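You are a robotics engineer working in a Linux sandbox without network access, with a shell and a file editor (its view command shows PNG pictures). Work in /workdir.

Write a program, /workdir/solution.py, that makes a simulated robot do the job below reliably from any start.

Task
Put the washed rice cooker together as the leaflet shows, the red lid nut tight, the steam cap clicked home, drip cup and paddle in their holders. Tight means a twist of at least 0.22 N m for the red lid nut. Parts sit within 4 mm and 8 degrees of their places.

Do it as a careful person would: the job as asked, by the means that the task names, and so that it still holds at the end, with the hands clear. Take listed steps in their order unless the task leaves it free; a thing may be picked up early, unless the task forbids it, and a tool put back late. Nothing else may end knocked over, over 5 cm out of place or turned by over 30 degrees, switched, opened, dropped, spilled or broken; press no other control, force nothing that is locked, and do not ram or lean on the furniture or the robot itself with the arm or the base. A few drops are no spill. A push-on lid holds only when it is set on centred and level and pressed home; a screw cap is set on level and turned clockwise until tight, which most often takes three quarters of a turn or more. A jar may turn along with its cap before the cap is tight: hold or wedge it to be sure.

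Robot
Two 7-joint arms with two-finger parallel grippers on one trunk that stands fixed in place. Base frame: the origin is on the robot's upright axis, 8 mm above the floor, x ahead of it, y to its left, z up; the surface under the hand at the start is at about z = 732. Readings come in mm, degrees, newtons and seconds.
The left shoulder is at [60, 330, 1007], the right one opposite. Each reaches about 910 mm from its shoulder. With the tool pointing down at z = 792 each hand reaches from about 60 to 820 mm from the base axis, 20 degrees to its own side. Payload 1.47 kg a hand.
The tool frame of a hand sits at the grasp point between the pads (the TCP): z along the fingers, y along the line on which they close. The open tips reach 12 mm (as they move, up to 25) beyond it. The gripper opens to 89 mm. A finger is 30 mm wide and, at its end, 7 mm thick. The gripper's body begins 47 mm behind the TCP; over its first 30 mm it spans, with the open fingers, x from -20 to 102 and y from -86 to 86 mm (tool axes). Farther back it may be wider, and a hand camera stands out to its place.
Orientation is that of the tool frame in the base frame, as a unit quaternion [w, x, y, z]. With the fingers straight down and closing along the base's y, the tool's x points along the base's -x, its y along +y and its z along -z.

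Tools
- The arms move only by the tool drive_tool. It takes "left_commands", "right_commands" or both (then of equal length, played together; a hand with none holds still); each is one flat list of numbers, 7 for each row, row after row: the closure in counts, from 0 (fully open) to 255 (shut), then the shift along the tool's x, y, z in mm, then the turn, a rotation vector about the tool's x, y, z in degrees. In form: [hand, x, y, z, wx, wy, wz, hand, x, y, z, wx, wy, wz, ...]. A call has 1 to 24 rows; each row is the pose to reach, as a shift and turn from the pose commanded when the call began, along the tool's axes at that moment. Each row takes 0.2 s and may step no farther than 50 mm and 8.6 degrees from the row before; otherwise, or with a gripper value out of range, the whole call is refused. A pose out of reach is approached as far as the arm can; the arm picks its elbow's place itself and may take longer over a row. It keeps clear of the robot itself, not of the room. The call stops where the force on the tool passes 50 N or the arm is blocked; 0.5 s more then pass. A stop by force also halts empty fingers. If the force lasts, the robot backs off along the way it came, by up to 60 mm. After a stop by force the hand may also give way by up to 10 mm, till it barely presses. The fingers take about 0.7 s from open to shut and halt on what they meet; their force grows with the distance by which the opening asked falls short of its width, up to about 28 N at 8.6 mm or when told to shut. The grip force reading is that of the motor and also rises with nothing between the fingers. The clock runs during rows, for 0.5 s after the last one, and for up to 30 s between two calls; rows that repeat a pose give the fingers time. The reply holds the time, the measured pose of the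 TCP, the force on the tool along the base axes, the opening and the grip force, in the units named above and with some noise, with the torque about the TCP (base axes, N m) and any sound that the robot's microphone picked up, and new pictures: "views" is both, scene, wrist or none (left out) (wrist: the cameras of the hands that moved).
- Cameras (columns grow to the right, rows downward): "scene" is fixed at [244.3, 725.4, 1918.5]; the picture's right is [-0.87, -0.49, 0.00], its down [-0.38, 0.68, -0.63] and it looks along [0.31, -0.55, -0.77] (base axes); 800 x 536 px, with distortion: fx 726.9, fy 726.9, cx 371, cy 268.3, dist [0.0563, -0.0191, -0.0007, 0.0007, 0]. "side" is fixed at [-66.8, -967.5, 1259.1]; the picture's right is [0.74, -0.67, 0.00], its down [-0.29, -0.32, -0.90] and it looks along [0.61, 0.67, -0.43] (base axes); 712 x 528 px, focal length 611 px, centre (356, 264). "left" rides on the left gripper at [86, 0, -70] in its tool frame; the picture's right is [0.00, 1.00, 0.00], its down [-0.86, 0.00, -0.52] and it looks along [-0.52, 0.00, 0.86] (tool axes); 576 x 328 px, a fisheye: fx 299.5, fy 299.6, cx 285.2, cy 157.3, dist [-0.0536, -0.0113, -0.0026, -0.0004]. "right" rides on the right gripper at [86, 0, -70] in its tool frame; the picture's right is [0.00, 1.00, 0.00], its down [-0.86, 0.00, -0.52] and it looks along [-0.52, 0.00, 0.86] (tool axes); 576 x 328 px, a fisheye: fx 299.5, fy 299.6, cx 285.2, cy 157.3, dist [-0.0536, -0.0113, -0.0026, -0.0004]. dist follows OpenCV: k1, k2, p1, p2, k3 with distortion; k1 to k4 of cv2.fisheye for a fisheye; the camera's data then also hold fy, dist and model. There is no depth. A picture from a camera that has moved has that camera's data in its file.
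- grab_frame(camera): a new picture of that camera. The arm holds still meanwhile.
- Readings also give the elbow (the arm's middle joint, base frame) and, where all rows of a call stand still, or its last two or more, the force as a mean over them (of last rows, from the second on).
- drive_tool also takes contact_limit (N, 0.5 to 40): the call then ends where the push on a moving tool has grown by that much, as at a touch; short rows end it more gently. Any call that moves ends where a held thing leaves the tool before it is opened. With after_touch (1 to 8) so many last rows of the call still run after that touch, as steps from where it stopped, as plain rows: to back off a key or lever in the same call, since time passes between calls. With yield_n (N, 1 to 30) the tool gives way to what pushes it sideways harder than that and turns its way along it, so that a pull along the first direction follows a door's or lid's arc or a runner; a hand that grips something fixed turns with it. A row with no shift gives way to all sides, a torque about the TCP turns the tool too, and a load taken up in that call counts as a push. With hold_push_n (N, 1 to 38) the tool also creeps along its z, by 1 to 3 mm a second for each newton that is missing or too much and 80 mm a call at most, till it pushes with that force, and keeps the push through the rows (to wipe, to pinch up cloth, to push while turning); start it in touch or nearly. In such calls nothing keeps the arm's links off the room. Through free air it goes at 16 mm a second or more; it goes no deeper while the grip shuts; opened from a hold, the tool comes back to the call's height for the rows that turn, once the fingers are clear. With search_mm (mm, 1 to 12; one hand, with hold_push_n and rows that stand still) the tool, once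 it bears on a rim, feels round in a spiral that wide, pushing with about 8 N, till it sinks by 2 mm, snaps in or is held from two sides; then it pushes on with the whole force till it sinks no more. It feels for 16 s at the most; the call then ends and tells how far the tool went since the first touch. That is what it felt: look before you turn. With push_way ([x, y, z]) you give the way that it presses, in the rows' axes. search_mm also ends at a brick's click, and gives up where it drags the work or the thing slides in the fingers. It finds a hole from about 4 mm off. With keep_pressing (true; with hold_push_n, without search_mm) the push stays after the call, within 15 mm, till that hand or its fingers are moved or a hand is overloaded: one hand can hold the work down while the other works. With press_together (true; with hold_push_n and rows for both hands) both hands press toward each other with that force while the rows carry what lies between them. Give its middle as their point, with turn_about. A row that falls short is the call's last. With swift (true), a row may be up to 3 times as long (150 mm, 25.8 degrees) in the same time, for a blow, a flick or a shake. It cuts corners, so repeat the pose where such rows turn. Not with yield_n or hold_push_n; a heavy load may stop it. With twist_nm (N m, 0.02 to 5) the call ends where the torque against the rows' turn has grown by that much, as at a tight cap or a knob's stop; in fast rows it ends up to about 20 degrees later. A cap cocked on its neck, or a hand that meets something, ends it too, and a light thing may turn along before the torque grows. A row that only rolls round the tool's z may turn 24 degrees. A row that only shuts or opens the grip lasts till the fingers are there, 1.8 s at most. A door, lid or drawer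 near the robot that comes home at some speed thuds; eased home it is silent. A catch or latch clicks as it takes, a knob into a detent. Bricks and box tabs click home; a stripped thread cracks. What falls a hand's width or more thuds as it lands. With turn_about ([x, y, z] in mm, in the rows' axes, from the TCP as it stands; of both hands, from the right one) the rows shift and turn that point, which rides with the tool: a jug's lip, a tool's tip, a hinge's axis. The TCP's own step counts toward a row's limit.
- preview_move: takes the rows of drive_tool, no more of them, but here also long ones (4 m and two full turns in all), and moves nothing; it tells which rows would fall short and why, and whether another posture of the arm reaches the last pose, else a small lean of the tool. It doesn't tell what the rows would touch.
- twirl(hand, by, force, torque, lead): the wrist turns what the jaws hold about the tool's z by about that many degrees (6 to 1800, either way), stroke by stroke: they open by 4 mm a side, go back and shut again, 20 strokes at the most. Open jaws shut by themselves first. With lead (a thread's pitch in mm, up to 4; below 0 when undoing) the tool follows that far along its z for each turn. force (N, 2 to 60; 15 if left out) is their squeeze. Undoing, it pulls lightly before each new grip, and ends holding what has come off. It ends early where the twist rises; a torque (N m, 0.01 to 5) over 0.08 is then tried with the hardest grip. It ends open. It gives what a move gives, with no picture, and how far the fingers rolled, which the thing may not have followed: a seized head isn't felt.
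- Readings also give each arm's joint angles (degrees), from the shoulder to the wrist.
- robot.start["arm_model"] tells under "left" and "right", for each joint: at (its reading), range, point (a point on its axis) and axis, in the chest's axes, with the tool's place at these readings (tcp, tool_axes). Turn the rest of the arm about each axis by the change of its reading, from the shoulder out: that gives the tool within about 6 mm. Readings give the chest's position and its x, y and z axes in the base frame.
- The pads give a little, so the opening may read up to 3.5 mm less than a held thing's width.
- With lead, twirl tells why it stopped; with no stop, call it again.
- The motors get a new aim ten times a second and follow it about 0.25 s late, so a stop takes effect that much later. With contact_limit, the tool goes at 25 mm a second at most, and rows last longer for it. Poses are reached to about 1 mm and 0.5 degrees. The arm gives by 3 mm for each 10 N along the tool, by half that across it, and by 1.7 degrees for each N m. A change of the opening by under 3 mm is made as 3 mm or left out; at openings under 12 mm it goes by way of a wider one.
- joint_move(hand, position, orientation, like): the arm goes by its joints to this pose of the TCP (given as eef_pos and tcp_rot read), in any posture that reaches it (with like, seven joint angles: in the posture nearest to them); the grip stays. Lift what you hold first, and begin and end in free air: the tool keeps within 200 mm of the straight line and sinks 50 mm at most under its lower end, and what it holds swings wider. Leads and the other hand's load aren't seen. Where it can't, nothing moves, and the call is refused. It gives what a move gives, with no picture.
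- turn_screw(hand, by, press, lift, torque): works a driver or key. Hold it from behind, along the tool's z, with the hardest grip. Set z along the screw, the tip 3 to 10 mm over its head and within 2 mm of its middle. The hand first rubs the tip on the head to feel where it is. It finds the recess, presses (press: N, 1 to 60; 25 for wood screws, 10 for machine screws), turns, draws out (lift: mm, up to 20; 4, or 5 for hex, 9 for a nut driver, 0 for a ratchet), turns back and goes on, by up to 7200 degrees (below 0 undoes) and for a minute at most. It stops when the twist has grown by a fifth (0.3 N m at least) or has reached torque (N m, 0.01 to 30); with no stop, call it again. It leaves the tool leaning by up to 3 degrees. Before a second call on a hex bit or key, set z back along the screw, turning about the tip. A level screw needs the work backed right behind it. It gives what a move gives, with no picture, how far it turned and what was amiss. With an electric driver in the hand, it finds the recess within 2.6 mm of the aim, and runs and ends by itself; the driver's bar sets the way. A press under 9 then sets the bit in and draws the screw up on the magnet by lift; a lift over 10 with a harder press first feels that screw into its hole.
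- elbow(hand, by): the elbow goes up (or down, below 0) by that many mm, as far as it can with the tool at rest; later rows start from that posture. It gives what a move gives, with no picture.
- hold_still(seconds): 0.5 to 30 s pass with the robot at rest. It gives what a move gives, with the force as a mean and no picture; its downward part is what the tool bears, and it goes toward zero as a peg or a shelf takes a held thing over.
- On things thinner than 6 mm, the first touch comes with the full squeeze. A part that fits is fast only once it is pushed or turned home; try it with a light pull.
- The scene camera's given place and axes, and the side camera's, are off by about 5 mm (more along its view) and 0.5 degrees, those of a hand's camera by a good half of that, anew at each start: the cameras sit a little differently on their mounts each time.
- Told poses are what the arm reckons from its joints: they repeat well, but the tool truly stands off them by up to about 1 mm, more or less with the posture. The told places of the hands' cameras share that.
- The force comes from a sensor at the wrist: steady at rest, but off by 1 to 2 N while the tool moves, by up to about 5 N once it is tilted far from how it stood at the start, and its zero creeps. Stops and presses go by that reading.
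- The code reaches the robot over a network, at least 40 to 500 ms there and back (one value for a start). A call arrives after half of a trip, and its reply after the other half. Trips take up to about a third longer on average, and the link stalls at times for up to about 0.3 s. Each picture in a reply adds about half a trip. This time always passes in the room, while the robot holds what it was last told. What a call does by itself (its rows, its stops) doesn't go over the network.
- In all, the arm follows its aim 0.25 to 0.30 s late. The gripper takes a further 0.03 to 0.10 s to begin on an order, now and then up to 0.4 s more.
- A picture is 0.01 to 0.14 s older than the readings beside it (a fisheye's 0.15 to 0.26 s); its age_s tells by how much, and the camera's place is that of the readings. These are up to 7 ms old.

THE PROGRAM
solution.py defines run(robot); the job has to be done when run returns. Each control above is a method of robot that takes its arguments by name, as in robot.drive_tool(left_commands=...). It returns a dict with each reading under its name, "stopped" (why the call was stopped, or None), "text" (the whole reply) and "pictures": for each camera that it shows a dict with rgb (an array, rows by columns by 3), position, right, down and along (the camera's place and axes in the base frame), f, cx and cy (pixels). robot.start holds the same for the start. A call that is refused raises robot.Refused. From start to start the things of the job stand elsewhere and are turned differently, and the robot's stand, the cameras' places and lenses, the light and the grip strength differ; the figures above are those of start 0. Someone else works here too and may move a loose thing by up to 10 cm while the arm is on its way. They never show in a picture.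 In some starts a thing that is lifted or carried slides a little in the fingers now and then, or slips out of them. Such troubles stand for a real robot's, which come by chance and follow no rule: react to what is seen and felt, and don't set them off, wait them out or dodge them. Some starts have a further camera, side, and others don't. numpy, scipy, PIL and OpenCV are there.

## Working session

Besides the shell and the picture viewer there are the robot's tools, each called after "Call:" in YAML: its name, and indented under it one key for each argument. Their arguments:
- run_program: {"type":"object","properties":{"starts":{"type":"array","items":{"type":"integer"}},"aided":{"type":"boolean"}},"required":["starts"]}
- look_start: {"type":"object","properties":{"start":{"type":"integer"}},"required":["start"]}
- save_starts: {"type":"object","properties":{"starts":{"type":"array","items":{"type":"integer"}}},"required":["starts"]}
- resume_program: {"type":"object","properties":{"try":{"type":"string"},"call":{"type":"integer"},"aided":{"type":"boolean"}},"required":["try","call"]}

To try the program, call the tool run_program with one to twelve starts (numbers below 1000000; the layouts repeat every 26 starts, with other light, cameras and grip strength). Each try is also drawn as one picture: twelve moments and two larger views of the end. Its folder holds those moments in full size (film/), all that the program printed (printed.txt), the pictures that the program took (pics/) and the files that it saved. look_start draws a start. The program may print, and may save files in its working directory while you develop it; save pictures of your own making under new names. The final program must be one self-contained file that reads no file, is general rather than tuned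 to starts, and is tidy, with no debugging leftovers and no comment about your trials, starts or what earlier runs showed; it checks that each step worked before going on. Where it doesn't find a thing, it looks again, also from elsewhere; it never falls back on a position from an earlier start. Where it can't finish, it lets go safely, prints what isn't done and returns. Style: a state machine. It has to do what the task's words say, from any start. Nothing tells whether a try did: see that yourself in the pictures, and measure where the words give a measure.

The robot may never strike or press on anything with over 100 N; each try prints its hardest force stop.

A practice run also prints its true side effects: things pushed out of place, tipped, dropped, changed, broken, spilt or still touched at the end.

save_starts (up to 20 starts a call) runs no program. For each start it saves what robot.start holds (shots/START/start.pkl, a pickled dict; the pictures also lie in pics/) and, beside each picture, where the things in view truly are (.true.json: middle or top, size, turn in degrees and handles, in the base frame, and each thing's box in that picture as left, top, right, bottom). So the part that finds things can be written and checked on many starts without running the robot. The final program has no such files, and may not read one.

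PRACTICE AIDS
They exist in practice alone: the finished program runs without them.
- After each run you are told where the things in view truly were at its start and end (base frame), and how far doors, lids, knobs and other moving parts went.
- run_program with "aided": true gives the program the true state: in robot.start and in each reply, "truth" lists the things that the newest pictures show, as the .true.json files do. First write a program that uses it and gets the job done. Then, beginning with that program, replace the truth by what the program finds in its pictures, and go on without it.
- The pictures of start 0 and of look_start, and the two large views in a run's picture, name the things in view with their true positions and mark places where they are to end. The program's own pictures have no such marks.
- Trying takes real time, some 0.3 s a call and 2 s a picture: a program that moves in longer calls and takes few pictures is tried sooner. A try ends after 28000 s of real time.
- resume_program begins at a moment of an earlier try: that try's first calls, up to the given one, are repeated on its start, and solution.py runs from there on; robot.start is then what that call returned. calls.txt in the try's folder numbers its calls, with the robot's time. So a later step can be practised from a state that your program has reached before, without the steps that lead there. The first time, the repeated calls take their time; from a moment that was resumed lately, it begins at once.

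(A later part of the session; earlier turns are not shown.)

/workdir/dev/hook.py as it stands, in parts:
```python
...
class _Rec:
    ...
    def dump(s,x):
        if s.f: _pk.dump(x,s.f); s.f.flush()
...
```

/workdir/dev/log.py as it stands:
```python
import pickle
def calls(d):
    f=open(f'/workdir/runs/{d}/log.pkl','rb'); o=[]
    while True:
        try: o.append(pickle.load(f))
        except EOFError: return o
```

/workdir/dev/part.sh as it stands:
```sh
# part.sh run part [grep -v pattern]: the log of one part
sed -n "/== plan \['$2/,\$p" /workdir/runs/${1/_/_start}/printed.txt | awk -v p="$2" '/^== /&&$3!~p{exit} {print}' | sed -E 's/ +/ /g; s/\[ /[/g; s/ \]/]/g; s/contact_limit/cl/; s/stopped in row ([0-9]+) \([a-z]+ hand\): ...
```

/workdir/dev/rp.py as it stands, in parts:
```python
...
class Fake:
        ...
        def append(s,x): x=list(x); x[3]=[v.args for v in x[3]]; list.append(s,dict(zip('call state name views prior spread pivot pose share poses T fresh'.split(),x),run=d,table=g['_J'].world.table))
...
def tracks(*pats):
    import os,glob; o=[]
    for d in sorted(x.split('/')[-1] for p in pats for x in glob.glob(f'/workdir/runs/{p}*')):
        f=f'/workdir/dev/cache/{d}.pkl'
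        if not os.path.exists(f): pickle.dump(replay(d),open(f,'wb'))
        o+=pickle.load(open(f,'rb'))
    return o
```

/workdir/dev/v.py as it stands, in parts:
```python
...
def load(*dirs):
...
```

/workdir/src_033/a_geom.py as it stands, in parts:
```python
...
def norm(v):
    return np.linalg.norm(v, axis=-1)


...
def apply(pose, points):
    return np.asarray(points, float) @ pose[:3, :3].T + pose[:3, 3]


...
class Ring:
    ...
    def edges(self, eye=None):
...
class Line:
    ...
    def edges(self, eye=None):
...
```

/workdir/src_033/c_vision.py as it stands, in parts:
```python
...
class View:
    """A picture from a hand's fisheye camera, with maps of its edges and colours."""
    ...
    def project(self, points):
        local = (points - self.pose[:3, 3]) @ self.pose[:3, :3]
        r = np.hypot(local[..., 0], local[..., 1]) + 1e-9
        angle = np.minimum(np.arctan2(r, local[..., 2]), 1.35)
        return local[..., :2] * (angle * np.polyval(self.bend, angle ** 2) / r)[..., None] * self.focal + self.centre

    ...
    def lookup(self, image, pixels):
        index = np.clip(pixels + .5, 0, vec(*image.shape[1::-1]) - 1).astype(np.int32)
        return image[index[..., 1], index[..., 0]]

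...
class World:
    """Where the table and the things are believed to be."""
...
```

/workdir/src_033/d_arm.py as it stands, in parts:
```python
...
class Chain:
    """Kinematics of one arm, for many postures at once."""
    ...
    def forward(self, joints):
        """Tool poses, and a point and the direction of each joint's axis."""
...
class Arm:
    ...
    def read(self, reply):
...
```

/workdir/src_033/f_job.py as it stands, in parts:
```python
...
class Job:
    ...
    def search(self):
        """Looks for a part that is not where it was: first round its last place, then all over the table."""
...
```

View /workdir/dev/a.png

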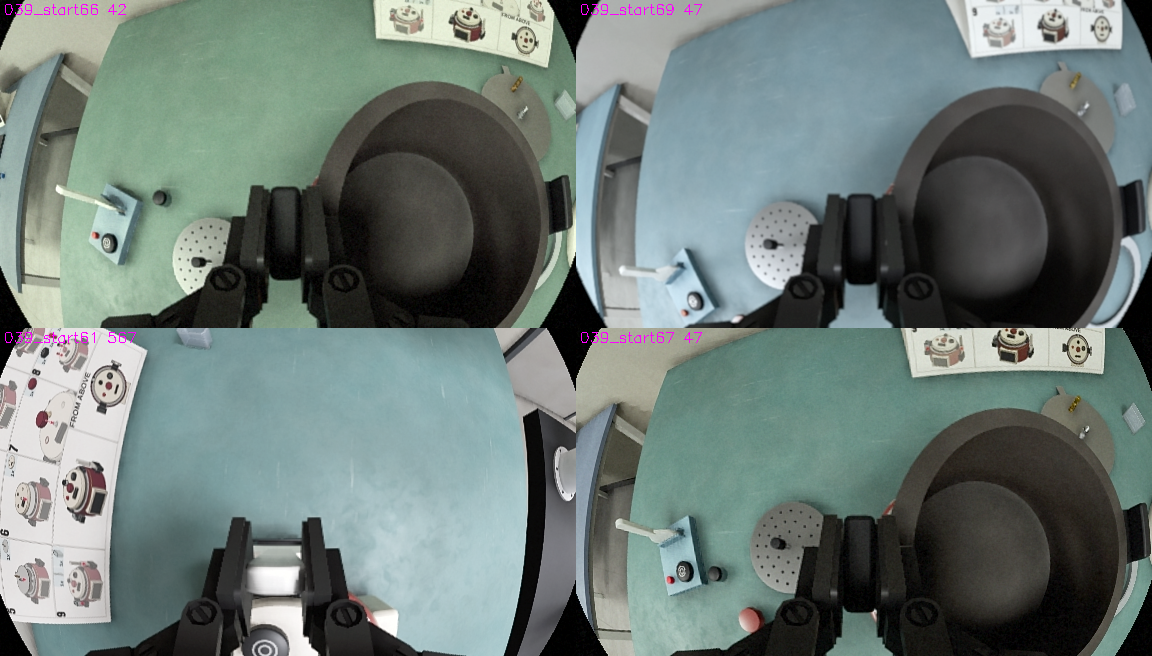

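```bash
cd /workdir; bash dev/part.sh 039_61 pot '^      \.' 190 | grep -v '^ \.[0-9]* . \[255. -\?0' | sed -n '14,48p'; bash dev/part.sh 039_70 weight 'xx' 190 | head -8; bash dev/part.sh 039_66 cup 'xx' 190 | head -32
```

```text
 .35 l [180. -4.1 0 7.1 0 0 0.] {'cl': 3} [817.5 387.7 870.3] F [-1.4 -0.2 0.2] T0.00 w 25.7 TOUCH8
 .36 l [180. -2.4 0 4.1 0 0. -0.] {'cl': 3} [816.9 387.3 870.5] F [-1.1 0 0.2] T-0.02 w 25.7 TOUCH5
 .37 l [180. 0 0 0 0 0. -0.] [817. 387.3 870.6] F [-1.3 -0.1 0.] T-0.02 w 25.7 
 .39 l [255. 18.5 26.9 -31.6 10.3 0.1 6.] [819.3 361.2 905.7] F [-1.1 -0.6 -4.9] T-0.04 w 13.3 
 .40 l [255. 24.4 -10.4 -42.4 0 0 0.] [819.4 361.1 956.6] F [-1.2 -0.3 -5.6] T-0.04 w 13.3 
== carry ['pot'] call 40 t 66
 .41 l [255. 68.5 -28.8 -118.7 0.1 0.1 -0.1] [819.9 360.9 1096.3] F [-1.2 -0.1 -5.5] T-0.06 w 13.3 
 .42 l [255. -135. 264.1 -154. 1.6 -0.8 -2.9] [650.8 72.6 1105.6] F [-1.5 -0.2 -5.3] T-0.06 w 13.7 
 .43 l [255. -19.6 8.2 33.9 0 0 0.] {'cl': 8} [651. 72.6 1065.7] F [-1.1 -0.4 -5.4] T-0.04 w 13.7 
== align ['pot'] call 43 t 76
 track see_held pot 0.92 d [-0.8 -0.4 1.1] [1.8 0.9 0.5] err [-0.5 -0.1 -0.6] yaw 0.1 tilt 14.0/14 | prior err [-1.6 -3.3 3.4] yaw -0.2 tilt 12.2/14
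 track sight body 0.60 d [-0.5 0.5 0.] [0 0 -0.2] err [0.8 0.5 -0.4] yaw -0.5 tilt 0.0/0 | prior err [1.3 0.1 -0.4] yaw -0.3 tilt 0.0/0
== lower ['pot'] call 45 t 77
 .46 l [255. -14.4 5.7 25.2 -1.9 -0.8 -0.3] [651.1 72.2 1036.3] F [-1.2 -0.9 -5.6] T-0.02 w 13.7 
 .52 l [255. -3.8 1.4 6.8 0 0 -0.] {'cl': 3} [650. 73.1 1029.3] F [-1.4 -0.6 -5.3] T-0.03 w 13.7 
 .53 l [255. -36.3 -13.6 65.6 -10.3 0.1 -6.] {'cl': 6} [647.5 98.8 958.] F [-0.1 -1.9 -4.8] T0.08 w 14.0 
 .54 l [255. -23.5 -1.7 42.2 0 0 0.] {'cl': 3} [647.1 99.5 910.9] F [-0.9 -0.3 -3.2] T-0.05 w 13.3 TOUCH13
 .56 l [255. -7.8 -0.6 13.9 0 0 -0.] {'cl': 3} [646.8 100. 909.6] F [-1.1 0.2 -2.5] T-0.04 w 13.3 TOUCH4
 .57 l [255. -7.3 -0.6 13. 0 0 -0.] {'cl': 3} [646.9 99.3 909.6] F [-1.2 -0.1 -3.3] T-0.10 w 13.3 TOUCH3
 .58 l [255. -1.9 -0.2 3.4 0 0 -0.] {'cl': 7} [647. 99.5 909.5] F [-3.3 1.3 2.8] T-0.13 w 13.3 
 .59 l [255. 56.9 26. -101.8 8.7 -0.3 5.3] [649.7 77.2 1022.8] F [-1. -0.4 -4.9] T0.00 w 15.6 
 .60 l [255. 11.8 1.8 -21.3 1.8 -0.1 1.1] [651.2 72.2 1046.3] F [-1.2 -0.3 -5.3] T-0.05 w 16.0 
== align ['pot'] call 60 t 102
 track see_held pot 0.27 d [-1.1 0.1 -0.1] [-0.5 0.4 0.4] err [2.7 -21.9 24.8] yaw -0.4 tilt 12.1/28 | prior err [4.3 -21.4 25.] yaw 0.3 tilt 12.4/28
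 hunt pot 0.90 err [-0.3 1.1 -0.6] yaw 0.7 tilt 27.7/28
 track sight body 0.88 d [-0.4 0 0.1] [0 0 0.1] err [0.4 0.5 -0.2] yaw -0.4 tilt 0.0/0 | prior err [0.8 0.5 -0.4] yaw -0.5 tilt 0.0/0
 .63 l [255. 1. -5.9 -4.9 -13.3 1.5 -7.5] [649.3 75.6 1051.2] F [-1.2 0 -0.6] T-0.02 w 0.0 stopped in row 7 (left hand): the held thing left the tool; the comman
Trouble: the left arm was stopped on its way: stopped in row 7 (left hand): the held thing left the tool; the commanded pose is now the measured one
== recover ['pot'] call 63 t 106
 .64 l [180. 0 0. 0 0 0 -0.] [649.4 75.7 1051.4] F [-1.4 0 -0.5] T-0.02 w 26.1 
 .65 l [180. 22.5 1.6 -38.9 0 0 -0.] [649.5 75.2 1095.9] F [-1.2 0 -1.] T-0.03 w 26.1 
== search ['pot'] call 65 t 108
 .66 l J [35 18 -7 32 -15 103 31] [548.5 118.8 1365.6] F [-0.8 -0.5 -1.4] T0.01 w 26.1 
 .67 l J [52 8 0 107 -63 60 102] [530.4 -32.5 1057.1] F [-2. -0.6 -1.7] T-0.03 w 26.1 
 .68 l J [52 14 0 113 -70 55 114] [530.5 -31.8 967.3] F [-1.9 -0.9 -1.6] T0.00 w 26.1 
== plan ['weight'] call 365 t 544
Trouble: no grip found for the pressure weight
== recover ['weight'] call 365 t 544
 .366 l [175. 22.1 0.6 -39.2 0 0 -0.] [675.3 -136.2 1033.2] F [0.3 -0.1 1.] T-0.02 w 28.1 
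== search ['weight'] call 366 t 546
 .367 l J [16 40 0 88 1 -3 -1] [820.9 116.1 968.6] F [0.2 -0.3 1.8] T-0.02 w 28.1 
 .368 l [0 0. 0 0. 0 0 -0.] [821.2 117.1 967.9] F [0.4 0.2 1.7] T-0.05 w 88.9 
 .371 l J [15 41 2 105 1 -34 -1] [776. 129.5 931.6] F [0.7 0.3 1.6] T-0.08 w 88.9 
== plan ['cup'] call 664 t 1075
 move right relay w 22 lean 45 cost 14.8 [-10. 77. 3. 39. 35. 26. -51.] [45. 53. 3. 78. 64. 30. -96.]
== approach ['cup'] call 664 t 1075
 .665 r J [36 4 2 110 -62 59 98] [598. -113.5 1082.5] F [-0.1 0.4 1.2] T-0.04 w 88.8 
 .666 r J [-11 63 3 54 37 26 -53] [890.2 -442.3 863.5] F [0.1 0.6 0.7] T-0.06 w 88.8 
 track approach cup 0.92 d [0.3 0.8 -0.4] [0 0 1.] err [-1.3 0 -1.] yaw 0.5 tilt 0.0/0 | prior err [-1.6 -0.9 -0.6] yaw -0.5 tilt 0.0/0
== grasp ['cup'] call 668 t 1085
 .669 r [48. 0 0 0. 0 0 -0.] [890.1 -442.6 863.7] F [-0.1 0.4 0.5] T-0.06 w 72.2 
 .670 r [48. -9. -0.4 34.9 0.7 0 -0.7] [907.2 -437.3 833.] F [-0.2 0.5 0.8] T-0.07 w 72.2 
 .671 r [48. 0.3 0.2 0.4 0.1 0.2 -0.1] [908.9 -437.5 832.7] F [-0.2 0.9 0.7] T-0.11 w 72.2 
 .672 r [48. -0.3 -0.3 -0.5 -0.1 -0.1 -0.1] [907.5 -437. 833.4] F [-0.1 0.8 1.] T-0.09 w 72.2 
 .673 r [48. -0.1 0.2 0.3 0 -0.2 -0.1] [907.5 -436.8 832.3] F [-0.3 0.4 -0.2] T-0.06 w 72.2 
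 .674 r [48. 0.3 0.3 -0.1 0 0. -0.] [907.8 -438.1 832.4] F [-0.2 0.4 0.9] T-0.05 w 72.2 
 .675 r [48. 0.3 -0.4 -0.1 0 0. -0.] [908.5 -436.9 832.9] F [-0.1 0.6 0.8] T-0.06 w 72.2 
 .676 r [48. -22.6 -0.1 22.7 0 0 -0.] {'cl': 4} [908.4 -436.9 801.1] F [0 0.8 1.1] T-0.08 w 72.2 
 .677 r [48. -0.5 0.2 -0.2 0 0 -0.] [907.6 -437.9 801.4] F [0.2 0.7 0.5] T-0.07 w 72.2 
 .678 r [48. 0 -0.3 0.4 0 0 -0.] [908.4 -437.1 800.2] F [-0.1 1.1 1.1] T-0.13 w 72.2 
 .679 r [48. 0.1 0 -0.4 0 0 -0.] [907.6 -437.4 800.9] F [0.1 0.8 0.1] T-0.08 w 72.2 
 .680 r [255. 0 0. 0 0 0 -0.] [907.9 -437. 802.3] F [0.2 0.7 2.7] T-0.06 w 21.8 
 .681 r [255. 2.4 -0.3 -2. 0 0.3 0.1] [907.9 -436.7 803.7] F [-0.3 0.5 0.5] T-0.07 w 21.8 
 .682 r [255. 35.5 0 -35.2 0 0 0.] [908.4 -436.9 854.5] F [-0.2 0.7 0.2] T-0.09 w 21.8 
== carry ['cup'] call 682 t 1103
 .683 r [255. 91.6 -4.3 -106.4 -0.1 -0.3 -0.] [896. -435.1 993.6] F [-0.2 0 0.5] T-0.02 w 21.8 
 .684 r [255. 9.5 -423.7 24.5 27.1 -0.8 -26.8] [805.6 -20.7 982.1] F [0 0.7 0.3] T-0.05 w 21.8 
 .685 r [255. 37.3 -394.2 51.9 25.4 1. -26.2] [524.4 263.7 972.6] F [-0.2 0.8 0.3] T-0.03 w 21.8 
 .686 r [255. -99.4 -0.4 98.6 0 0 0.] {'cl': 8} [525.1 263.9 832.2] F [0.4 0.6 0.4] T0.04 w 21.8 
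== set_down ['cup'] call 686 t 1124
 .687 r [255. -18.1 -0.1 18. 0 0 0.] {'cl': 3} [524.7 263.8 807.2] F [-0.2 0.6 0.2] T-0.03 w 21.8 
 .688 r [255. -24.5 -0.1 24.3 0 0 0.] {'cl': 3} [525. 264. 802.3] F [-0.1 1.1 1.] T-0.02 w 21.8 TOUCH7
 .689 r [255. -21. 0 20.9 0 0 0.] {'cl': 3} [525.2 264.2 802.3] F [0.1 1.1 1.5] T0.01 w 21.8 TOUCH4
 .690 r [48. 0 0 0 0. 0 0.] [525. 263.7 802.1] F [-0.1 0.9 0.3] T-0.03 w 72.5 
 .691 r [48. 34. 0 -33.9 0 0 0.] [524.7 262.8 849.9] F [0.1 0.8 0.] T0.00 w 72.5 
```

```bash
cd /workdir; cat > dev/s9.py <<'E'
import re,glob,numpy as np,collections
E=[];P=collections.defaultdict(list);S=[]
for f in sorted(glob.glob('/workdir/runs/0[23]*/printed.txt')):
    L=open(f).read().splitlines(); r=f.split('/')[3]
    for l in L:
        m=re.search(r'track sight body (\S+) .* err \[(.*?)\] yaw.*prior err \[(.*?)\] yaw (\S+)',l)
        if m:
            if any("== align ['pot']" in x for x in L): E.append([float(x) for x in m[3].split()]+[float(m[4])]); S.append([float(m[1])]+[float(x) for x in m[2].split()])
            break
    cur=None;part=None
    for l in L:
        m=re.match(r"== (\w+) \['(\w+)'\]",l)
        if m:
            part=m[2]
            if cur and m[1]=='lower' and part=='paddle': cur[1]+=1
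        m=re.search(r'move (\w+) seat w 20 lean (\S+)',l)
        if m and part=='paddle': cur=[r[:3]+'_'+r[9:],0]; P[m[1][0]+m[2]].append(cur)
E=np.array(E);S=np.array(S);np.set_printoptions(precision=2,suppress=True,linewidth=200)
print(len(E),'survey mean',E.mean(0),'std',E.std(0),'norm pct',np.percentile(np.hypot(E[:,0],E[:,1]),(50,90,100)))
print('aligned',np.percentile(np.hypot(S[:,1],S[:,2]),(50,90,100)),'share',np.percentile(S[:,0],(0,10,50,90)))
for k,v in P.items(): v=[x for x in v if x[1]]; print(k,len(v),[x for x in v if x[1]>1])
E
python dev/s9.py
```

```text
34 survey mean [ 0.34  0.33 -0.01 -0.11] std [0.83 0.71 0.58 0.31] norm pct [1.07 1.67 2.3 ]
aligned [1.29 2.75 4.85] share [0.12 0.41 0.62 0.74]
r-63 19 [['032_58', 2], ['039_69', 2]]
r0 0 []
r-53 3 []
r-20 0 []
l40 2 [['039_67', 3]]
```

```bash
cd /workdir; grep -n 'find' runs/039_start70/printed.txt | head -20; bash dev/part.sh 039_70 weight '^      \.' 190 | grep -v '^ \.' | head -30; bash dev/part.sh 039_66 cup 'xx' 190 | sed -n '33,50p'; bash dev/part.sh 039_67 cup '^      \.' 190 | grep -v '^ \.'| head -30
```

```text
10:   find gasket 0.89 err [0.6 0.5 0.8] yaw 0.0 tilt 0.0/0
11:   find lid 0.98 err [ 1.  -0.6  0.4] yaw 0.1 tilt 0.0/0
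12:   find pot 0.79 err [-0.9 -1.7  0.2] yaw -0.2 tilt 0.0/0
13:   find body 0.83 err [ 0.7 -1.1 -0.2] yaw -0.4 tilt 0.0/0
14:   find insert 0.82 err [-0.8 -1.1  1.9] yaw 0.0 tilt 0.0/0
15:   find plate 0.94 err [ 1.8 -0.4  0.7] yaw 0.5 tilt 0.0/0
16:   find nut 0.84 err [-1.8 -0.   0.8] yaw 0.0 tilt 0.0/0
17:   find pin 0.65 err [-1.8 -0.7  0.4] yaw 0.0 tilt 0.0/0
18:   find weight 0.74 err [277.1 -15.2  -1.9] yaw -0.0 tilt 0.0/0
19:   find cup 0.92 err [ 1.7 -1.7  0.4] yaw -0.0 tilt 0.0/0
== plan ['weight'] call 365 t 544
Trouble: no grip found for the pressure weight
== recover ['weight'] call 365 t 544
== search ['weight'] call 366 t 546
 track sight weight 0.00 d [0 0. 0.] [0 0 0.] err [32.4 -291.4 167.4] yaw 0.0 tilt 0.0/0 | prior err [32.4 -291.4 167.4] yaw 0.0 tilt 0.0/0
 track follow body 0.82 d [0.3 -0.2 0.1] [0 0 0.1] err [-0.7 -0.3 -0.3] yaw -0.1 tilt 0.0/0 | prior err [-0.9 -0.1 -0.3] yaw -0.2 tilt 0.0/0
 track sight weight 0.30 d [0.2 -1.3 0.4] [0 0 0.] err [32.4 -292.7 167.7] yaw 0.0 tilt 0.0/0 | prior err [32.4 -291.4 167.4] yaw 0.0 tilt 0.0/0
== plan ['weight'] call 397 t 599
 move right seat w 26 lean 15 cost 0.9 [34. 59. 0 63. 0 43. -2.] [12. 27. 0 88. -2. 50. 8.]
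== approach ['weight'] call 398 t 602
 track approach weight 1.00 d [0.8 0.1 0.2] [0 0 0.] err [-0.1 0 -1.2] yaw 0.0 tilt 0.0/0 | prior err [-0.9 -0.1 -1.4] yaw 0.0 tilt 0.0/0
== grasp ['weight'] call 401 t 607
== carry ['weight'] call 407 t 617
== align ['weight'] call 409 t 624
 track see_held weight 0.91 d [-0.2 -0.1 -0.8] [0 0.2 0.] err [-0.7 -0.5 -0.1] yaw 0.0 tilt 0.2/0 | prior err [-0.3 -0.6 -0.8] yaw 0.0 tilt 0.0/0
 track sight body 1.00 d [1.1 -0.4 0.] [0 0 -0.2] err [0.1 -0.6 -0.3] yaw -0.4 tilt 0.0/0 | prior err [-0.9 -0.1 -0.3] yaw -0.2 tilt 0.0/0
 track sight lid 0.88 d [0.2 -0.1 -0.] [0 0 0.2] err [1.3 -0.4 0.4] yaw 0.4 tilt 0.0/0 | prior err [1.1 -0.3 0.4] yaw 0.3 tilt 0.0/0
== lower ['weight'] call 411 t 626
== align ['weight'] call 416 t 632
 track see_held weight 0.91 d [0.2 -0.1 0.] [0 -0.1 0.] err [-0.2 0.1 0.3] yaw 0.0 tilt 0.1/0 | prior err [-0.4 0 0.3] yaw 0.0 tilt 0.2/0
 track sight body 0.89 d [0.2 0.1 0.] [0 0 0.] err [0.3 -0.5 -0.2] yaw -0.3 tilt 0.0/0 | prior err [0.1 -0.6 -0.3] yaw -0.4 tilt 0.0/0
 track sight lid 0.88 d [0.1 -0.1 -0.] [0 0 0.3] err [1.6 -0.5 0.4] yaw 0.7 tilt 0.0/0 | prior err [1.5 -0.3 0.4] yaw 0.5 tilt 0.0/0
== lower ['weight'] call 418 t 633
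== release ['weight'] call 436 t 652
== check ['weight'] call 438 t 654
 track sight body 0.94 d [-0.3 -0.1 0.1] [0 0 -0.] err [0 -0.5 -0.1] yaw -0.4 tilt 0.0/0 | prior err [0.3 -0.5 -0.2] yaw -0.3 tilt 0.0/0
 track sight weight 0.86 d [-1.4 0.3 -0.] [0 0 0.] err [-0.5 0.3 -0.7] yaw 0.0 tilt 0.0/0 | prior err [1. 0.2 -0.6] yaw 0.0 tilt 0.0/0
== advance ['weight'] call 440 t 655
The pressure weight is in place.
== plan ['cup'] call 691 t 1132
 .692 r J [-21 -38 0 132 1 66 -1] [399.5 -460. 1120.] F [0.5 0.5 0.] T-0.04 w 72.5 
 .693 r J [-21 -39 0 139 1 60 -1] [399.7 -459.6 1080.1] F [0.2 0.7 0.1] T-0.05 w 72.5 
 move left seat w 50 lean 0 cost 1.4 [6. 14. 0 129. 0 37. 36.] [22. 39. 0 81. 0 60. 120.]
== approach ['cup'] call 693 t 1137
 .694 l [0 0. 0 0. 0 0 -0.] [400.1 460.1 1079.9] F [0 -1.6 -0.1] T0.07 w 88.8 
 .695 l J [2 6 4 126 -1 48 36] [524.8 283.1 873.9] F [-0.1 -0.8 0.4] T-0.01 w 88.8 
 track approach cup 0.32 d [-1.7 1.3 0.1] [0 0 0.1] err [-7.3 -4. -0.6] yaw 30.1 tilt 0.0/0 | prior err [-5.7 -5.2 -0.6] yaw 30.0 tilt 0.0/0
Trouble: the drip cup is not where it was
== recover ['cup'] call 697 t 1142
 .698 l [0 0. 0 -45. 0 0. -0.] [524.4 283.6 919.6] F [-0.1 -0.8 0.4] T-0.01 w 88.8 
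== search ['cup'] call 698 t 1144
 .699 l J [4 -17 2 135 1 39 -1] [524.1 280.4 1006.1] F [0.9 -1.5 -0.5] T0.07 w 88.8 
 .702 l J [44 -20 4 149 -62 66 122] [412.8 194.5 965.9] F [-0.7 -1.8 -1.2] T0.11 w 88.8 
 .705 l J [-35 -20 -1 149 63 66 -123] [433.7 388.6 965.9] F [1.7 -0.3 -1.7] T-0.13 w 88.8 
 track follow body 0.86 d [3. -0.5 1.5] [0 0. -0.] err [2.6 -0.4 -0.1] yaw -0.5 tilt 0.0/0 | prior err [-0.5 -0.4 -1.5] yaw -0.5 tilt 0.0/0
 track follow block 1.00 d [-0.6 -0.2 1.1] [0 0 0.] err [1.1 0.5 0.5] yaw -0.3 tilt 0.0/0 | prior err [1.7 0.6 -0.6] yaw -0.3 tilt 0.0/0
 track sight cup 0.54 d [-0.5 1.8 -0.4] [0 0 -0.1] err [124.6 -195.3 47.5] yaw -81.6 tilt 0.0/0 | prior err [125.4 -197. 48.] yaw -81.5 tilt 0.0/0
== plan ['cup'] call 759 t 1105
 move right relay w 22 lean 45 cost 15.2 [-4. 77. 1. 44. 11. 14. -15.] [61. 64. -2. 59. -54. 46. 96.]
== approach ['cup'] call 759 t 1105
 track approach cup 0.96 d [0.3 -0.2 0.1] [0 0. -0.2] err [-0.5 0.1 -0.1] yaw 0.3 tilt 0.0/0 | prior err [-0.8 0.3 -0.2] yaw 0.5 tilt 0.0/0
== grasp ['cup'] call 763 t 1113
== carry ['cup'] call 769 t 1123
== set_down ['cup'] call 774 t 1147
== plan ['cup'] call 779 t 1155
 move left seat w 50 lean 0 cost 1.3 [6. 22. 0 120. 0 38. -54.] [17. 32. 0 94. 0 54. 115.]
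== approach ['cup'] call 781 t 1160
 track approach cup 0.42 d [2.4 1.7 -0.] [0 0 -2.9] err [-1.9 7.2 -0.3] yaw 27.1 tilt 0.0/0 | prior err [-4.3 5.5 -0.2] yaw 30.0 tilt 0.0/0
== grasp ['cup'] call 785 t 1165
Trouble: the fingers did not close on the drip cup
== recover ['cup'] call 795 t 1176
== search ['cup'] call 797 t 1179
 track follow body 0.92 d [1. 1.3 -0.1] [0 0 0.1] err [0.7 0.9 -1.] yaw -0.1 tilt 0.0/0 | prior err [-0.2 -0.5 -0.9] yaw -0.2 tilt 0.0/0
 track follow block 1.00 d [-0.3 0.4 -0.5] [0 0 0.1] err [-0.1 3. -0.8] yaw -0.2 tilt 0.0/0 | prior err [0.4 2.8 -0.2] yaw -0.3 tilt 0.0/0
 track sight cup 0.50 d [0.5 2.3 -0.1] [0 0 -0.1] err [66.4 -126.7 49.5] yaw 7.8 tilt 0.0/0 | prior err [66.1 -129. 49.6] yaw 7.8 tilt 0.0/0
== plan ['cup'] call 816 t 1216
 move left seat w 50 lean 0 cost 1.7 [6. 22. 0 119. 0 39. -84.] [18. 33. 0 93. 0 54. 116.]
== approach ['cup'] call 816 t 1216
 track approach cup 0.85 d [-0.4 0 0.] [0 0. -0.1] err [0.5 1.1 -0.1] yaw -0.0 tilt 0.0/0 | prior err [0.9 1. -0.2] yaw 0.1 tilt 0.0/0
== grasp ['cup'] call 819 t 1226
== carry ['cup'] call 827 t 1238
== align ['cup'] call 829 t 1248
 track see_held cup 0.83 d [0.1 -0.1 -1.] [0.4 -0.3 0.3] err [0.5 0.2 1.2] yaw -0.4 tilt 0.3/0 | prior err [0.7 0.2 0.3] yaw -0.1 tilt 0.1/0
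 track sight body 0.77 d [0.4 0.3 0.3] [0 0. 0.1] err [0.2 -0.2 -0.6] yaw -0.1 tilt 0.0/0 | prior err [-0.2 -0.5 -0.9] yaw -0.2 tilt 0.0/0
== lower ['cup'] call 831 t 1249
== release ['cup'] call 836 t 1256
== check ['cup'] call 838 t 1259
```

```bash
cd /workdir; cat > dev/s10.py <<'E'
import re,glob,numpy as np,collections
T=collections.defaultdict(list);F=collections.defaultdict(list)
for f in sorted(glob.glob('/workdir/runs/0[234]*/printed.txt')):
    r=f.split('/')[3]; st=None
    for l in open(f):
        m=re.match(r"== (\w+) \['(\w+)'\] call (\d+)",l)
        if m: st,part,call=m.groups(); k=0
        m=re.search(r'(?:track sight|hunt) (\w+) (\S+) .*?err \[(.*?)\] yaw',l)
        if m and st in('search','check','inspect') and m[1]==part:
            e=np.linalg.norm([float(x) for x in m[3].split()]); k+=1
            (T if e<12 else F)[part].append((float(m[2]),st[0],r[:3]+'_'+r[9:],call,k))
for p in T:
    print(p,'true',len(T[p]),sorted(T[p])[:4]); print('    false',len(F[p]),sorted(F[p])[::-1][:6])
E
python dev/s10.py; cat dev/v.py | head -60
```

```text
nut true 31 [(0.52, 'c', '039_62', '188', 1), (0.57, 'c', '039_69', '198', 1), (0.67, 'c', '030_44', '188', 1), (0.67, 'c', '032_51', '207', 1)]
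    false 9 [(0.38, 's', '030_45', '204', 1), (0.33, 's', '030_41', '195', 4), (0.26, 's', '030_41', '195', 5), (0.08, 's', '030_41', '195', 1), (0.06, 's', '030_41', '195', 3), (0.0, 's', '039_64', '237', 1)]
cap true 30 [(0.96, 'c', '032_59', '319', 1), (0.96, 'c', '039_62', '280', 1), (0.96, 'c', '039_65', '314', 1), (0.97, 'c', '030_41', '369', 1)]
    false 42 [(0.52, 's', '024_11', '202', 4), (0.51, 's', '024_11', '295', 4), (0.49, 's', '024_11', '252', 4), (0.28, 's', '024_11', '252', 2), (0.28, 's', '024_11', '202', 6), (0.26, 's', '024_11', '295', 8)]
pin true 30 [(0.6, 'c', '030_42', '328', 1), (0.6, 'c', '030_46', '318', 1), (0.6, 'c', '032_50', '343', 1), (0.67, 'c', '030_39', '339', 1)]
    false 10 [(0.84, 's', '039_61', '470', 1), (0.67, 's', '039_64', '458', 1), (0.62, 's', '030_41', '398', 1), (0.43, 's', '039_64', '458', 2), (0.33, 's', '030_41', '483', 1), (0.33, 's', '030_41', '454', 1)]
weight true 30 [(0.7, 'c', '030_40', '481', 1), (0.77, 'c', '030_43', '602', 1), (0.77, 'c', '030_44', '343', 1), (0.8, 'c', '030_39', '605', 1)]
    false 13 [(0.56, 's', '030_40', '413', 1), (0.3, 's', '039_70', '366', 2), (0.25, 's', '039_65', '368', 1), (0.0, 's', '039_70', '366', 1), (0.0, 's', '039_68', '330', 1), (0.0, 's', '039_67', '363', 1)]
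lid true 97 [(0.79, 'i', '030_48', '356', 1), (0.81, 'i', '030_39', '629', 1), (0.83, 'i', '030_42', '360', 1), (0.85, 'i', '039_62', '378', 1)]
    false 0 []
paddle true 123 [(0.56, 'i', '029_10', '97', 1), (0.58, 'i', '029_10', '131', 1), (0.68, 'c', '026_11', '472', 1), (0.71, 'c', '039_65', '482', 1)]
    false 70 [(0.7, 's', '039_61', '592', 11), (0.64, 's', '039_61', '785', 6), (0.64, 's', '039_61', '708', 5), (0.58, 's', '039_61', '592', 8), (0.58, 'i', '039_61', '761', 1), (0.56, 's', '039_61', '592', 10)]
cup true 30 [(0.6, 'c', '030_39', '912', 1), (0.78, 'c', '026_11', '533', 1), (0.84, 'c', '029_10', '255', 1), (0.9, 'c', '032_60', '639', 1)]
    false 13 [(0.55, 's', '039_66', '698', 2), (0.55, 's', '030_39', '855', 1), (0.54, 's', '039_66', '698', 1), (0.54, 's', '030_41', '786', 2), (0.54, 's', '030_39', '766', 3), (0.52, 's', '039_66', '698', 3)]
pot true 34 [(0.76, 's', '030_40', '69', 4), (0.87, 's', '039_69', '53', 1), (0.88, 'c', '032_50', '61', 1), (0.89, 'c', '030_44', '55', 1)]
    false 22 [(0.54, 's', '039_61', '65', 8), (0.49, 's', '039_61', '147', 1), (0.47, 's', '039_61', '65', 4), (0.47, 's', '031_40', '44', 1), (0.41, 's', '039_61', '65', 5), (0.38, 's', '039_61', '65', 2)]
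insert true 64 [(0.83, 'c', '039_65', '104', 1), (0.85, 'i', '032_60', '162', 1), (0.87, 'c', '030_40', '135', 1), (0.87, 'c', '032_51', '86', 1)]
    false 2 [(0.37, 's', '039_63', '75', 1), (0.24, 's', '039_65', '68', 1)]
gasket true 29 [(0.7, 'c', '039_64', '127', 1), (0.81, 'c', '030_40', '164', 1), (0.81, 'c', '039_62', '110', 1), (0.83, 'c', '032_49', '133', 1)]
    false 2 [(0.55, 's', '032_60', '118', 1), (0.52, 's', '030_47', '96', 1)]
plate true 30 [(0.49, 'c', '039_64', '169', 1), (0.68, 'c', '032_60', '207', 1), (0.7, 'c', '032_50', '152', 1), (0.72, 'c', '039_61', '291', 1)]
    false 0 []
import sys,time,pickle,glob,os; sys.path.insert(0,'/workdir/dev')
exec(''.join(open('/workdir/src/'+f).read() for f in('a_geom.py','b_kit.py','d_arm.py','c_vision.py')))
from lay import things,NAMES
np.set_printoptions(precision=2,suppress=True,linewidth=200)
SHORT={v:k for k,v in NAMES.items()}
OFF={'body':(8.5,-2.5,0),'plate':(-9.5,0,0)}
def tpose(n,t): return frame((*t['centre'][:2],t['foot_top_z'][0]),(0,0,t['yaw']+90))@frame(OFF.get(n,(0,0,0)))
def hand_of(r,side):
    w,x,y,z=r[side+'_tcp_rot']; return frame(r[side+'_eef_pos'],Rotation.from_quat([x,y,z,w]).as_rotvec(degrees=True))
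def raw(f):
    r=pickle.load(open(f,'rb')); side=list(r['pictures'])[0]
    if 'hand' not in r: r['hand']=hand_of(r,side); r['width']=r[side+'_width']
    r['side']=side; r['pic']=r['pictures'][side]; r['name']=f.split('/')[-2][1:3]+'_'+f.split('start')[-1].replace('/',':')[:-4]; return r
def load(*dirs):
    R=[raw(f) for d in dirs for f in sorted(glob.glob(f'/workdir/runs/{d}/*.pkl'))]; M={}; V=[]
    for side in('left','right'):
        P=[(r['pic'],r['hand']) for r in R if r['side']==side and r['width']>88.5]
        if P: M[side],sh=camera_mount(P[::max(1,len(P)//8)])
    for r in R:
        v=View(r['pic'],r['hand'],r['width'],M[r['side']]); v.rgb=r['pic']['rgb']; v.name=r['name']; v.r=r
        v.T={SHORT[t['name']]:t for t in r.get('truth',[]) if t['name'] in SHORT}; v.P={n:tpose(n,t) for n,t in v.T.items()}; V.append(v)
    return V
def tile(tiles,cols,out='/workdir/dev/a.png'):
    tiles=list(tiles)
    while len(tiles)%cols: tiles.append(tiles[0]*0)
    cv2.imwrite(out,np.vstack([np.hstack(tiles[i:i+cols]) for i in range(0,len(tiles),cols)])[...,::-1])
def zoom(v,pts,size=380,text='',gamma=.7):
    uv=v.project(pts); ok=v.lookup(v.clear,uv)>0; u=uv[ok] if ok.any() else uv
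    lo,hi=u.min(0),u.max(0);c=(lo+hi)/2;k=size/((hi-lo).max()+24)
    A=np.array([[k,0,size/2-k*c[0]],[0,k,size/2-k*c[1]]])
    im=cv2.warpAffine((255*(v.rgb/255.)**gamma).astype(np.uint8),A,(size,size),flags=cv2.INTER_CUBIC)
    for p in u@A[:,:2].T+A[:,2]:
        if abs(p).max()<5000: cv2.circle(im,(int(p[0]*16),int(p[1]*16)),18,(255,255,0),-1,cv2.LINE_AA,4)
    cv2.putText(im,getattr(v,'name','')+' '+text,(3,14),0,.45,(255,0,255)); return im
```

```bash
cd /workdir/dev; ls; cat ft.py | head -50; grep -l _KEEP *.py
```

```text
a.png
arm0.py
b.png
base.py
c.png
c1.py
c2.py
c3.py
cache
cal.py
cal_004_start0.json
cal_006_start0.json
cal_006_start5.json
crops.py
cupv.py
d1.py
d2.py
d3.py
d4.py
e1.py
e2.py
e3.py
ed.py
ft.py
g1.py
g2.py
h1.py
h10.py
h2.py
h3.py
h4.py
h5.py
h6.py
h7.py
h8.py
h9.py
hook.py
l1.py
lay.py
log.py
m1.py
m2.py
m3.py
m4.py
m5.py
m6.py
m7.py
m8.py
meas.py
mk.sh
mkx.sh
model.py
mont.py
mv.py
o1.txt
o2.txt
ov.py
p1.py
p2.py
p3.py
p4.py
p5.py
part.sh
pics.py
r1.py
rep.py
rp.py
s1.py
s10.py
s9.py
scene0.png
scene1.png
scene2.png
sec.sh
side0.png
side1.png
side2.png
sv.py
t1.py
t2.py
tab.py
tl.py
v.py
v1.py
v2.py
x0.py
x1.py
x2.py
x3.py
x4.py
x5.py
x6.py
x7.py
z.py
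z2.py
"""fallen-part finder on logged searches: python ft.py run ..."""
from v import *
from crops import views_of
import re
MID={'body':(-8.5,2.5,74.5),'plate':(9.5,0,26.5),'pot':(0,0,56),'insert':(0,0,31),'gasket':(0,0,7),'lid':(0,0,20),'nut':(0,0,12),'cap':(0,0,13),'pin':(0,0,15),'weight':(0,0,13),'paddle':(0,0,82.5),'cup':(0,0,24),'block':(0,0,21)}
def cases(d):
    f=f'cache/ft_{d}.pkl'; txt=open(f'/workdir/runs/{d}/printed.txt').read()
    S=re.findall(r"== (\w+) \['(\w+)'\] call (\d+)",txt); spans=[(n,int(c),int(S[i+1][2]) if i+1<len(S) else 10**6) for i,(k,n,c) in enumerate(S) if k=='search']
    from log import calls
    T={SHORT[t['name']]:t for t in calls(d)[0][2]['truth'] if t['name'] in SHORT}; V=views_of(d); seen=set()
    for v in V: T.update(v.T); v.A=dict(T)
    for n,a,b in spans:
        vs=[v for v in V if a<int(v.name)<=b]
        for i in range(0,len(vs),3):
            g=vs[i:i+3]; T=g[-1].A; key=(n,tuple(T[n]['centre']),tuple((g[0].pose[:3,3]/20).round()))
            if key in seen or len(g)<2: continue
            seen.add(key); w=World(); w.table=T['body']['foot_top_z'][0]
            for m,t in T.items():
                if t['tilt']<10 and m!=n: w.poses[m]=frame((*t['centre'][:2],t['foot_top_z'][0]),(0,0,t['yaw']+90))@frame(-vec(*MID[m])*(1,1,0))
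                elif m!=n: w.poses[m]=frame(t['centre'])@frame(-vec(*MID[m]))
            if 'block' not in w.poses:
                t=V[0].A['paddle']; w.poses['block']=frame((*t['centre'][:2],t['foot_top_z'][0]),(0,0,t['yaw']+90))@inv(KIT['paddle'].on_block)
            ax=g[0].pose; around=ax[:3,3]+ax[:3,2]*(w.table+20-ax[2,3])/ax[2,2]
            yield n,g,w,around,T[n]
if __name__=='__main__':
    tiles=[]; only=[a for a in sys.argv[1:] if a in KIT]
    for d in sys.argv[1:]:
        if d in KIT: continue
        for n,g,w,around,t in cases(d.replace('_','_start')):
            if only and n not in only: continue
            t0=time.time(); p,m=w.find_fallen(n,g,around,230); vis=sum(n in v.T and bool(v.lookup(v.clear,v.project(vec(*t['centre'])))) for v in g)
            e=None if p is None else apply(p,MID[n])-t['centre']
            print(d,g[0].name,n,'vis',vis,'dist %d'%norm(g[0].pose[:3,3]-t['centre']),'m %.2f'%m,e,p is not None and 'tilt %d/%d sh %.2f'%(tilt_of(p),t['tilt'],w.track(n,g,p,IN_PLACE,KIT[n].level(p))[1]),'%.1fs'%(time.time()-t0),flush=True)
            if p is not None and m>.45:
                tiles+=[zoom(v,apply(p,w.edges(n,p,[v])[0][:,:3] if len(w.edges(n,p,[v])[0]) else KIT[n].hull),170,'%.2f'%m) for v in (g*2)[:3]]
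    if tiles: tile(tiles[:54],9)
hook.py
rp.py
```

```bash
cd /workdir/dev; cat rp.py crops.py; du -sh /workdir/runs; df -h /workdir | tail -1
```

```text
"""offline replay of a run with its own solution.py; gives the tracks made"""
import sys,io,contextlib,pickle,numpy as np,cv2
sys.path.insert(0,'/workdir/dev')
from log import calls
class Refused(Exception): pass
class Fake:
    Refused=Refused
    def __init__(s,C): s.C=C; s.i=0; s.start=C[0][2]
    def __getattr__(s,k):
        def f(**kw):
            s.i+=1; kk,_,r=s.C[s.i]
            if kk!=k: raise RuntimeError('diverged at %d'%s.i)
            if isinstance(r,str): raise Refused(r)
            return r
        return f
def replay(d):
    import types; m=types.ModuleType('sol'); sys.modules['sol']=m; g=m.__dict__
    exec(open(f'/workdir/runs/{d}/solution.py').read(),g); g['_KEEP']=True
    V=g['View']; oi=V.__init__
    def init(s,picture,hand,opening,mount): oi(s,picture,hand,opening,mount); s.args=(picture,hand,opening,mount)
    V.__init__=init
    class L(list):
        def append(s,x): x=list(x); x[3]=[v.args for v in x[3]]; list.append(s,dict(zip('call state name views prior spread pivot pose share poses T fresh'.split(),x),run=d,table=g['_J'].world.table))
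    g['_LOG']=L(); out=io.StringIO()
    with contextlib.redirect_stdout(out): g['run'](Fake(calls(d)),False)
    if 'diverged' in out.getvalue(): print(d,'diverged')
    return list(g['_LOG'])
def tracks(*pats):
    import os,glob; o=[]
    for d in sorted(x.split('/')[-1] for p in pats for x in glob.glob(f'/workdir/runs/{p}*')):
        f=f'/workdir/dev/cache/{d}.pkl'
        if not os.path.exists(f): pickle.dump(replay(d),open(f,'wb'))
        o+=pickle.load(open(f,'rb'))
    return o
"""python crops.py run name from to: zoomed crops round the true place of a part"""
from v import *
from log import calls
def views_of(d,a=0,b=10**6):
    C=[x for x in calls(d) if not isinstance(x[2],str)]; out=[]; P={'left':[],'right':[]}; M={}
    for i,(k,kw,r) in enumerate(C):
        if k=='grab_frame' and kw['camera'] in P:
            s=kw['camera']; h=C[i-1][2]
            if len(P[s])<4:
                P[s].append((r['pictures'][s],hand_of(h,s)))
                if len(P[s])==4: M[s]=camera_mount(P[s])[0]
            elif a<=i<=b:
                v=View(r['pictures'][s],hand_of(h,s),h[s+'_width'],M[s]); v.rgb=r['pictures'][s]['rgb']; v.name=str(i); v.T={SHORT[t['name']]:t for t in r.get('truth',[]) if t['name'] in SHORT}; out.append(v)
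    return out
if __name__=='__main__':
    tiles=[]
    for a in sys.argv[1:]:
        d,n,f,t=a.split(':'); V=[v for v in views_of(d.replace('_','_start'),int(f),int(t)) if n in v.T]
        V.sort(key=lambda v:norm(v.pose[:3,3]-v.T[n]['centre']))
        for v in V[:6]:
            c=np.array(v.T[n]['centre']); u=v.project(c); k=260/(70*300/norm(c-v.pose[:3,3]))
            im=cv2.warpAffine((255*(v.rgb/255.)**.65).astype(np.uint8),np.array([[k,0,130-k*u[0]],[0,k,130-k*u[1]]]),(260,260),flags=cv2.INTER_CUBIC)
            cv2.putText(im,'%s t%d d%d'%(v.name,v.T[n]['tilt'],norm(c-v.pose[:3,3])),(3,14),0,.45,(255,0,255)); tiles.append(im)
        print(v.T[n])
    tile(tiles,6)
4.3G	/workdir/runs
/dev/vda        252G  8.5G   73G  11% /
```

```bash
cd /workdir/dev; ls cache | head -50 | tr '\n' ' '; (for s in 61 63 65 67 69; do python -c "import rp; rp.tracks('039_start$s')"; done > /tmp/r1.txt 2>&1 &) ; for s in 62 64 66 68 70; do timeout 500 python -c "import rp; rp.tracks('039_start$s')"; done; cat /tmp/r1.txt; ls cache | grep 039
```

```text
020_start19.pkl 020_start2.pkl 020_start23.pkl 020_start9.pkl 022_start0.pkl 022_start1.pkl 022_start10.pkl 022_start11.pkl 022_start12.pkl 022_start3.pkl 022_start4.pkl 022_start5.pkl 022_start6.pkl 022_start7.pkl 022_start8.pkl 022_start9.pkl 026_start11.pkl 029_start10.pkl 030_start39.pkl 030_start40.pkl 030_start41.pkl 030_start42.pkl 030_start43.pkl 030_start44.pkl 030_start45.pkl 030_start46.pkl 030_start48.pkl cupviews.pkl 
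Still running in the background as job /tmp/bash_jobs.1000/6e0c6802d19c (pid 10729).
```

```bash
cd /workdir/dev; cat ed.py; cat p1.py; cat > /tmp/q.py <<'E'
from v import *
s=pickle.load(open('/workdir/shots/0/start.pkl','rb'))
c=Chain(s,'right')
J=np.array([[33.3,51.1,3.6,34.5,-40.1,72.8,-64.8],[24.1,54.8,-5.6,23.8,-18.4,90.3,-39.2],[24.9,55.2,-9.9,21.8,-14.6,91.4,-40.5],[44.3,53.7,0.2,20.2,-37.5,91.8,-66.9],[41.6,52.1,-3.5,22.7,-31.2,94.2,-57.9],[0,50,0,10,0,90,0],[0,50,0,0,0,90,0],[0,50,0,30,0,90,0],[0,50,0,40,0,90,0]])
print(norm(c.forward(J)[1][:,5]-c.shoulder))
E
PYTHONPATH=. python /tmp/q.py
```

```text
def sub(f,a,b):
    f='/workdir/'+(f if '/' in f else 'src/'+[x for x in __import__('os').listdir('/workdir/src') if x[0]==f][0])
    s=open(f).read(); assert s.count(a)==1,(f,a,s.count(a)); open(f,'w').write(s.replace(a,b))
def meth(f,name,new):
    """replace a method (4-space indented def) by new text"""
    import re
    f='/workdir/src/'+[x for x in __import__('os').listdir('/workdir/src') if x[0]==f][0]
    s=open(f).read(); m=re.findall(r'^    def %s\(.*\n(?:(?:        .*)?\n)*'%name,s,re.M); assert len(m)==1,(name,len(m))
    old=m[0].rstrip('\n')+'\n'; new=new.strip('\n')
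    open(f,'w').write(s.replace(old,new+'\n') if new else s.replace(old+'\n',''))
from v import *
exec(open('/workdir/src/e_plan.py').read())
def world(s):
    st=pickle.load(open(f'/workdir/shots/{s}/start.pkl','rb')); d=things(s)
    w=World(); p=Planner(w,{k:Chain(st,k) for k in('left','right')})
    w.poses={n:tpose(n,d[k]) for n,k in NAMES.items() if k in d}; w.table=w.poses['body'][2,3]
    if 'block' not in w.poses: w.poses['block']=w.poses['paddle']@frame((-35,0,-5))
    p.mark_table(); return w,p
if __name__=='__main__':
  for s in range(int(sys.argv[1]),int(sys.argv[2])):
    w,p=world(s); o=[]; t=time.time()
    for n in ORDER:
        goal=w.seat_of(n)
        if n in sys.argv[3:] or len(sys.argv)==3:
          o.append(n+':')
          for k in range(3):
            try: m=p.next_move(n,goal,[])
            except Trouble: o[-1]+='--'; break
            o[-1]+=f'{m.side[0]}{(180-tilt_of(m.grip.pose))*np.sign(m.grip.pose[2,0]+1e-6):.0f}'+(f'w{m.grip.hold.width:.0f}h{bearing(m.grip.pose[:3,1])+90:.0f}' if n=='cup' else '')+f'/{m.cost:.0f}'+'!'*int(min(m.pick.joints[5],m.put.joints[5])<10); w.poses[n]=m.put.pose
            if m.kind=='seat': break
            o[-1]+='>'
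        w.poses[n]=goal
    print(s,*o,'%.1f'%(time.time()-t))Traceback (most recent call last):
  File "/tmp/q.py", line 1, in <module>
    from v import *
  File "/workdir/dev/v.py", line 2, in <module>
    exec(''.join(open('/workdir/src/'+f).read() for f in('a_geom.py','b_kit.py','d_arm.py','c_vision.py')))
    ~~~~^^^^^^^^^^^^^^^^^^^^^^^^^^^^^^^^^^^^^^^^^^^^^^^^^^^^^^^^^^^^^^^^^^^^^^^^^^^^^^^^^^^^^^^^^^^^^^^^^^^
  File "<string>", line 10, in <module>
ModuleNotFoundError: No module named 'cv2'
```

```bash
cd /workdir/dev; echo $PYTHONPATH; cp /tmp/q.py q.py; python q.py;  ls cache | grep 039
```

```text
[645.55 648.83 648.82 648.67 648.85 644.77 636.03 647.61 641.68]
039_start62.pkl
039_start64.pkl
039_start66.pkl
```

```bash
cd /workdir/dev; sleep 120; ls cache | grep 039 | tr '\n' ' '; cat /tmp/r1.txt; pgrep -af rp.tracks; cat > s11.py <<'E'
from v import *
import collections,gc
def MIDof(n): return {'body':(-8.5,2.5,74.5),'plate':(9.5,0,26.5),'pot':(0,0,56),'insert':(0,0,31),'gasket':(0,0,7),'lid':(0,0,20),'nut':(0,0,12),'cap':(0,0,13),'pin':(0,0,15),'weight':(0,0,13),'paddle':(0,0,82.5),'cup':(0,0,24),'block':(0,0,21)}[n]
R=collections.defaultdict(list)
for f in sorted(glob.glob('cache/03[09]_*.pkl')):
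    for t in pickle.load(open(f,'rb')):
        if t['state'] not in('sight',) or t['name'] not in t['T'] or t['name']=='paddle': continue
        w=World(); w.poses=t['poses']; n=t['name']; V=[View(*a) for a in t['views']]
        c=sum(int(v.lookup(v.clear,v.project(apply(t['prior'],l[:,:3]))).sum()) for v,l in zip(V,w.edges(n,t['prior'],V)))
        e=[norm((apply(p,MIDof(n))-t['T'][n]['centre'])[:2]) for p in(t['pose'],t['prior'])]
        if e[1]<12: R[n].append((c,t['share'],*e))
pickle.dump(dict(R),open('/tmp/R.pkl','wb'))
for n,r in R.items():
    r=np.array(r); print(n)
    for a,b in((0,8),(8,15),(15,22),(22,30),(30,40),(40,55),(55,999)):
        q=r[(r[:,0]>=a)&(r[:,0]<b)]
        if len(q): print('  ',a,b,len(q),'share min %.2f med %.2f'%(q[:,1].min(),np.median(q[:,1])),'err rms %.2f max %.1f prior %.2f'%(np.sqrt((q[:,2]**2).mean()),q[:,2].max(),np.sqrt((q[:,3]**2).mean())))
E
python s11.py
```

```text
body
   0 8 20 share min 0.00 med 0.34 err rms 1.28 max 2.1 prior 1.29
   8 15 8 share min 0.37 med 0.48 err rms 2.58 max 6.6 prior 1.99
   15 22 21 share min 0.47 med 0.76 err rms 2.81 max 6.6 prior 2.87
   22 30 45 share min 0.54 med 0.86 err rms 1.16 max 2.3 prior 1.48
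   30 40 32 share min 0.39 med 0.81 err rms 1.87 max 7.4 prior 1.52
   40 55 38 share min 0.55 med 0.86 err rms 1.08 max 2.3 prior 1.18
   55 999 339 share min 0.66 med 0.88 err rms 1.09 max 2.3 prior 1.08
pot
   40 55 1 share min 0.92 med 0.92 err rms 0.90 max 0.9 prior 0.58
   55 999 59 share min 0.16 med 0.87 err rms 4.01 max 10.1 prior 4.12
insert
   40 55 16 share min 0.87 med 0.91 err rms 1.25 max 2.3 prior 1.26
   55 999 15 share min 0.91 med 0.95 err rms 1.61 max 2.5 prior 1.79
gasket
   0 8 18 share min 0.00 med 0.00 err rms 1.17 max 2.5 prior 1.17
   55 999 15 share min 0.70 med 0.87 err rms 1.03 max 2.0 prior 1.31
plate
   0 8 16 share min 0.20 med 0.40 err rms 1.66 max 2.6 prior 1.24
   8 15 1 share min 0.91 med 0.91 err rms 1.27 max 1.3 prior 0.59
   55 999 16 share min 0.49 med 0.81 err rms 1.09 max 2.0 prior 1.09
lid
   15 22 5 share min 0.31 med 0.41 err rms 1.12 max 1.8 prior 1.20
   22 30 2 share min 0.64 med 0.72 err rms 1.63 max 2.2 prior 1.29
   30 40 12 share min 0.80 med 0.86 err rms 2.03 max 3.1 prior 1.72
   40 55 10 share min 0.76 med 0.84 err rms 1.55 max 3.1 prior 1.34
   55 999 110 share min 0.79 med 0.93 err rms 1.19 max 2.5 prior 1.47
nut
   15 22 30 share min 0.52 med 0.76 err rms 1.03 max 2.0 prior 1.53
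cap
   55 999 15 share min 0.96 med 0.99 err rms 0.94 max 1.8 prior 1.04
pin
   15 22 15 share min 0.60 med 0.80 err rms 1.07 max 1.9 prior 1.20
weight
   22 30 4 share min 0.80 med 0.84 err rms 1.37 max 2.4 prior 2.38
   30 40 11 share min 0.70 med 0.86 err rms 1.11 max 2.3 prior 1.30
cup
   22 30 3 share min 0.96 med 1.00 err rms 1.14 max 1.3 prior 1.59
   40 55 12 share min 0.60 med 1.00 err rms 0.84 max 1.2 prior 1.25
```

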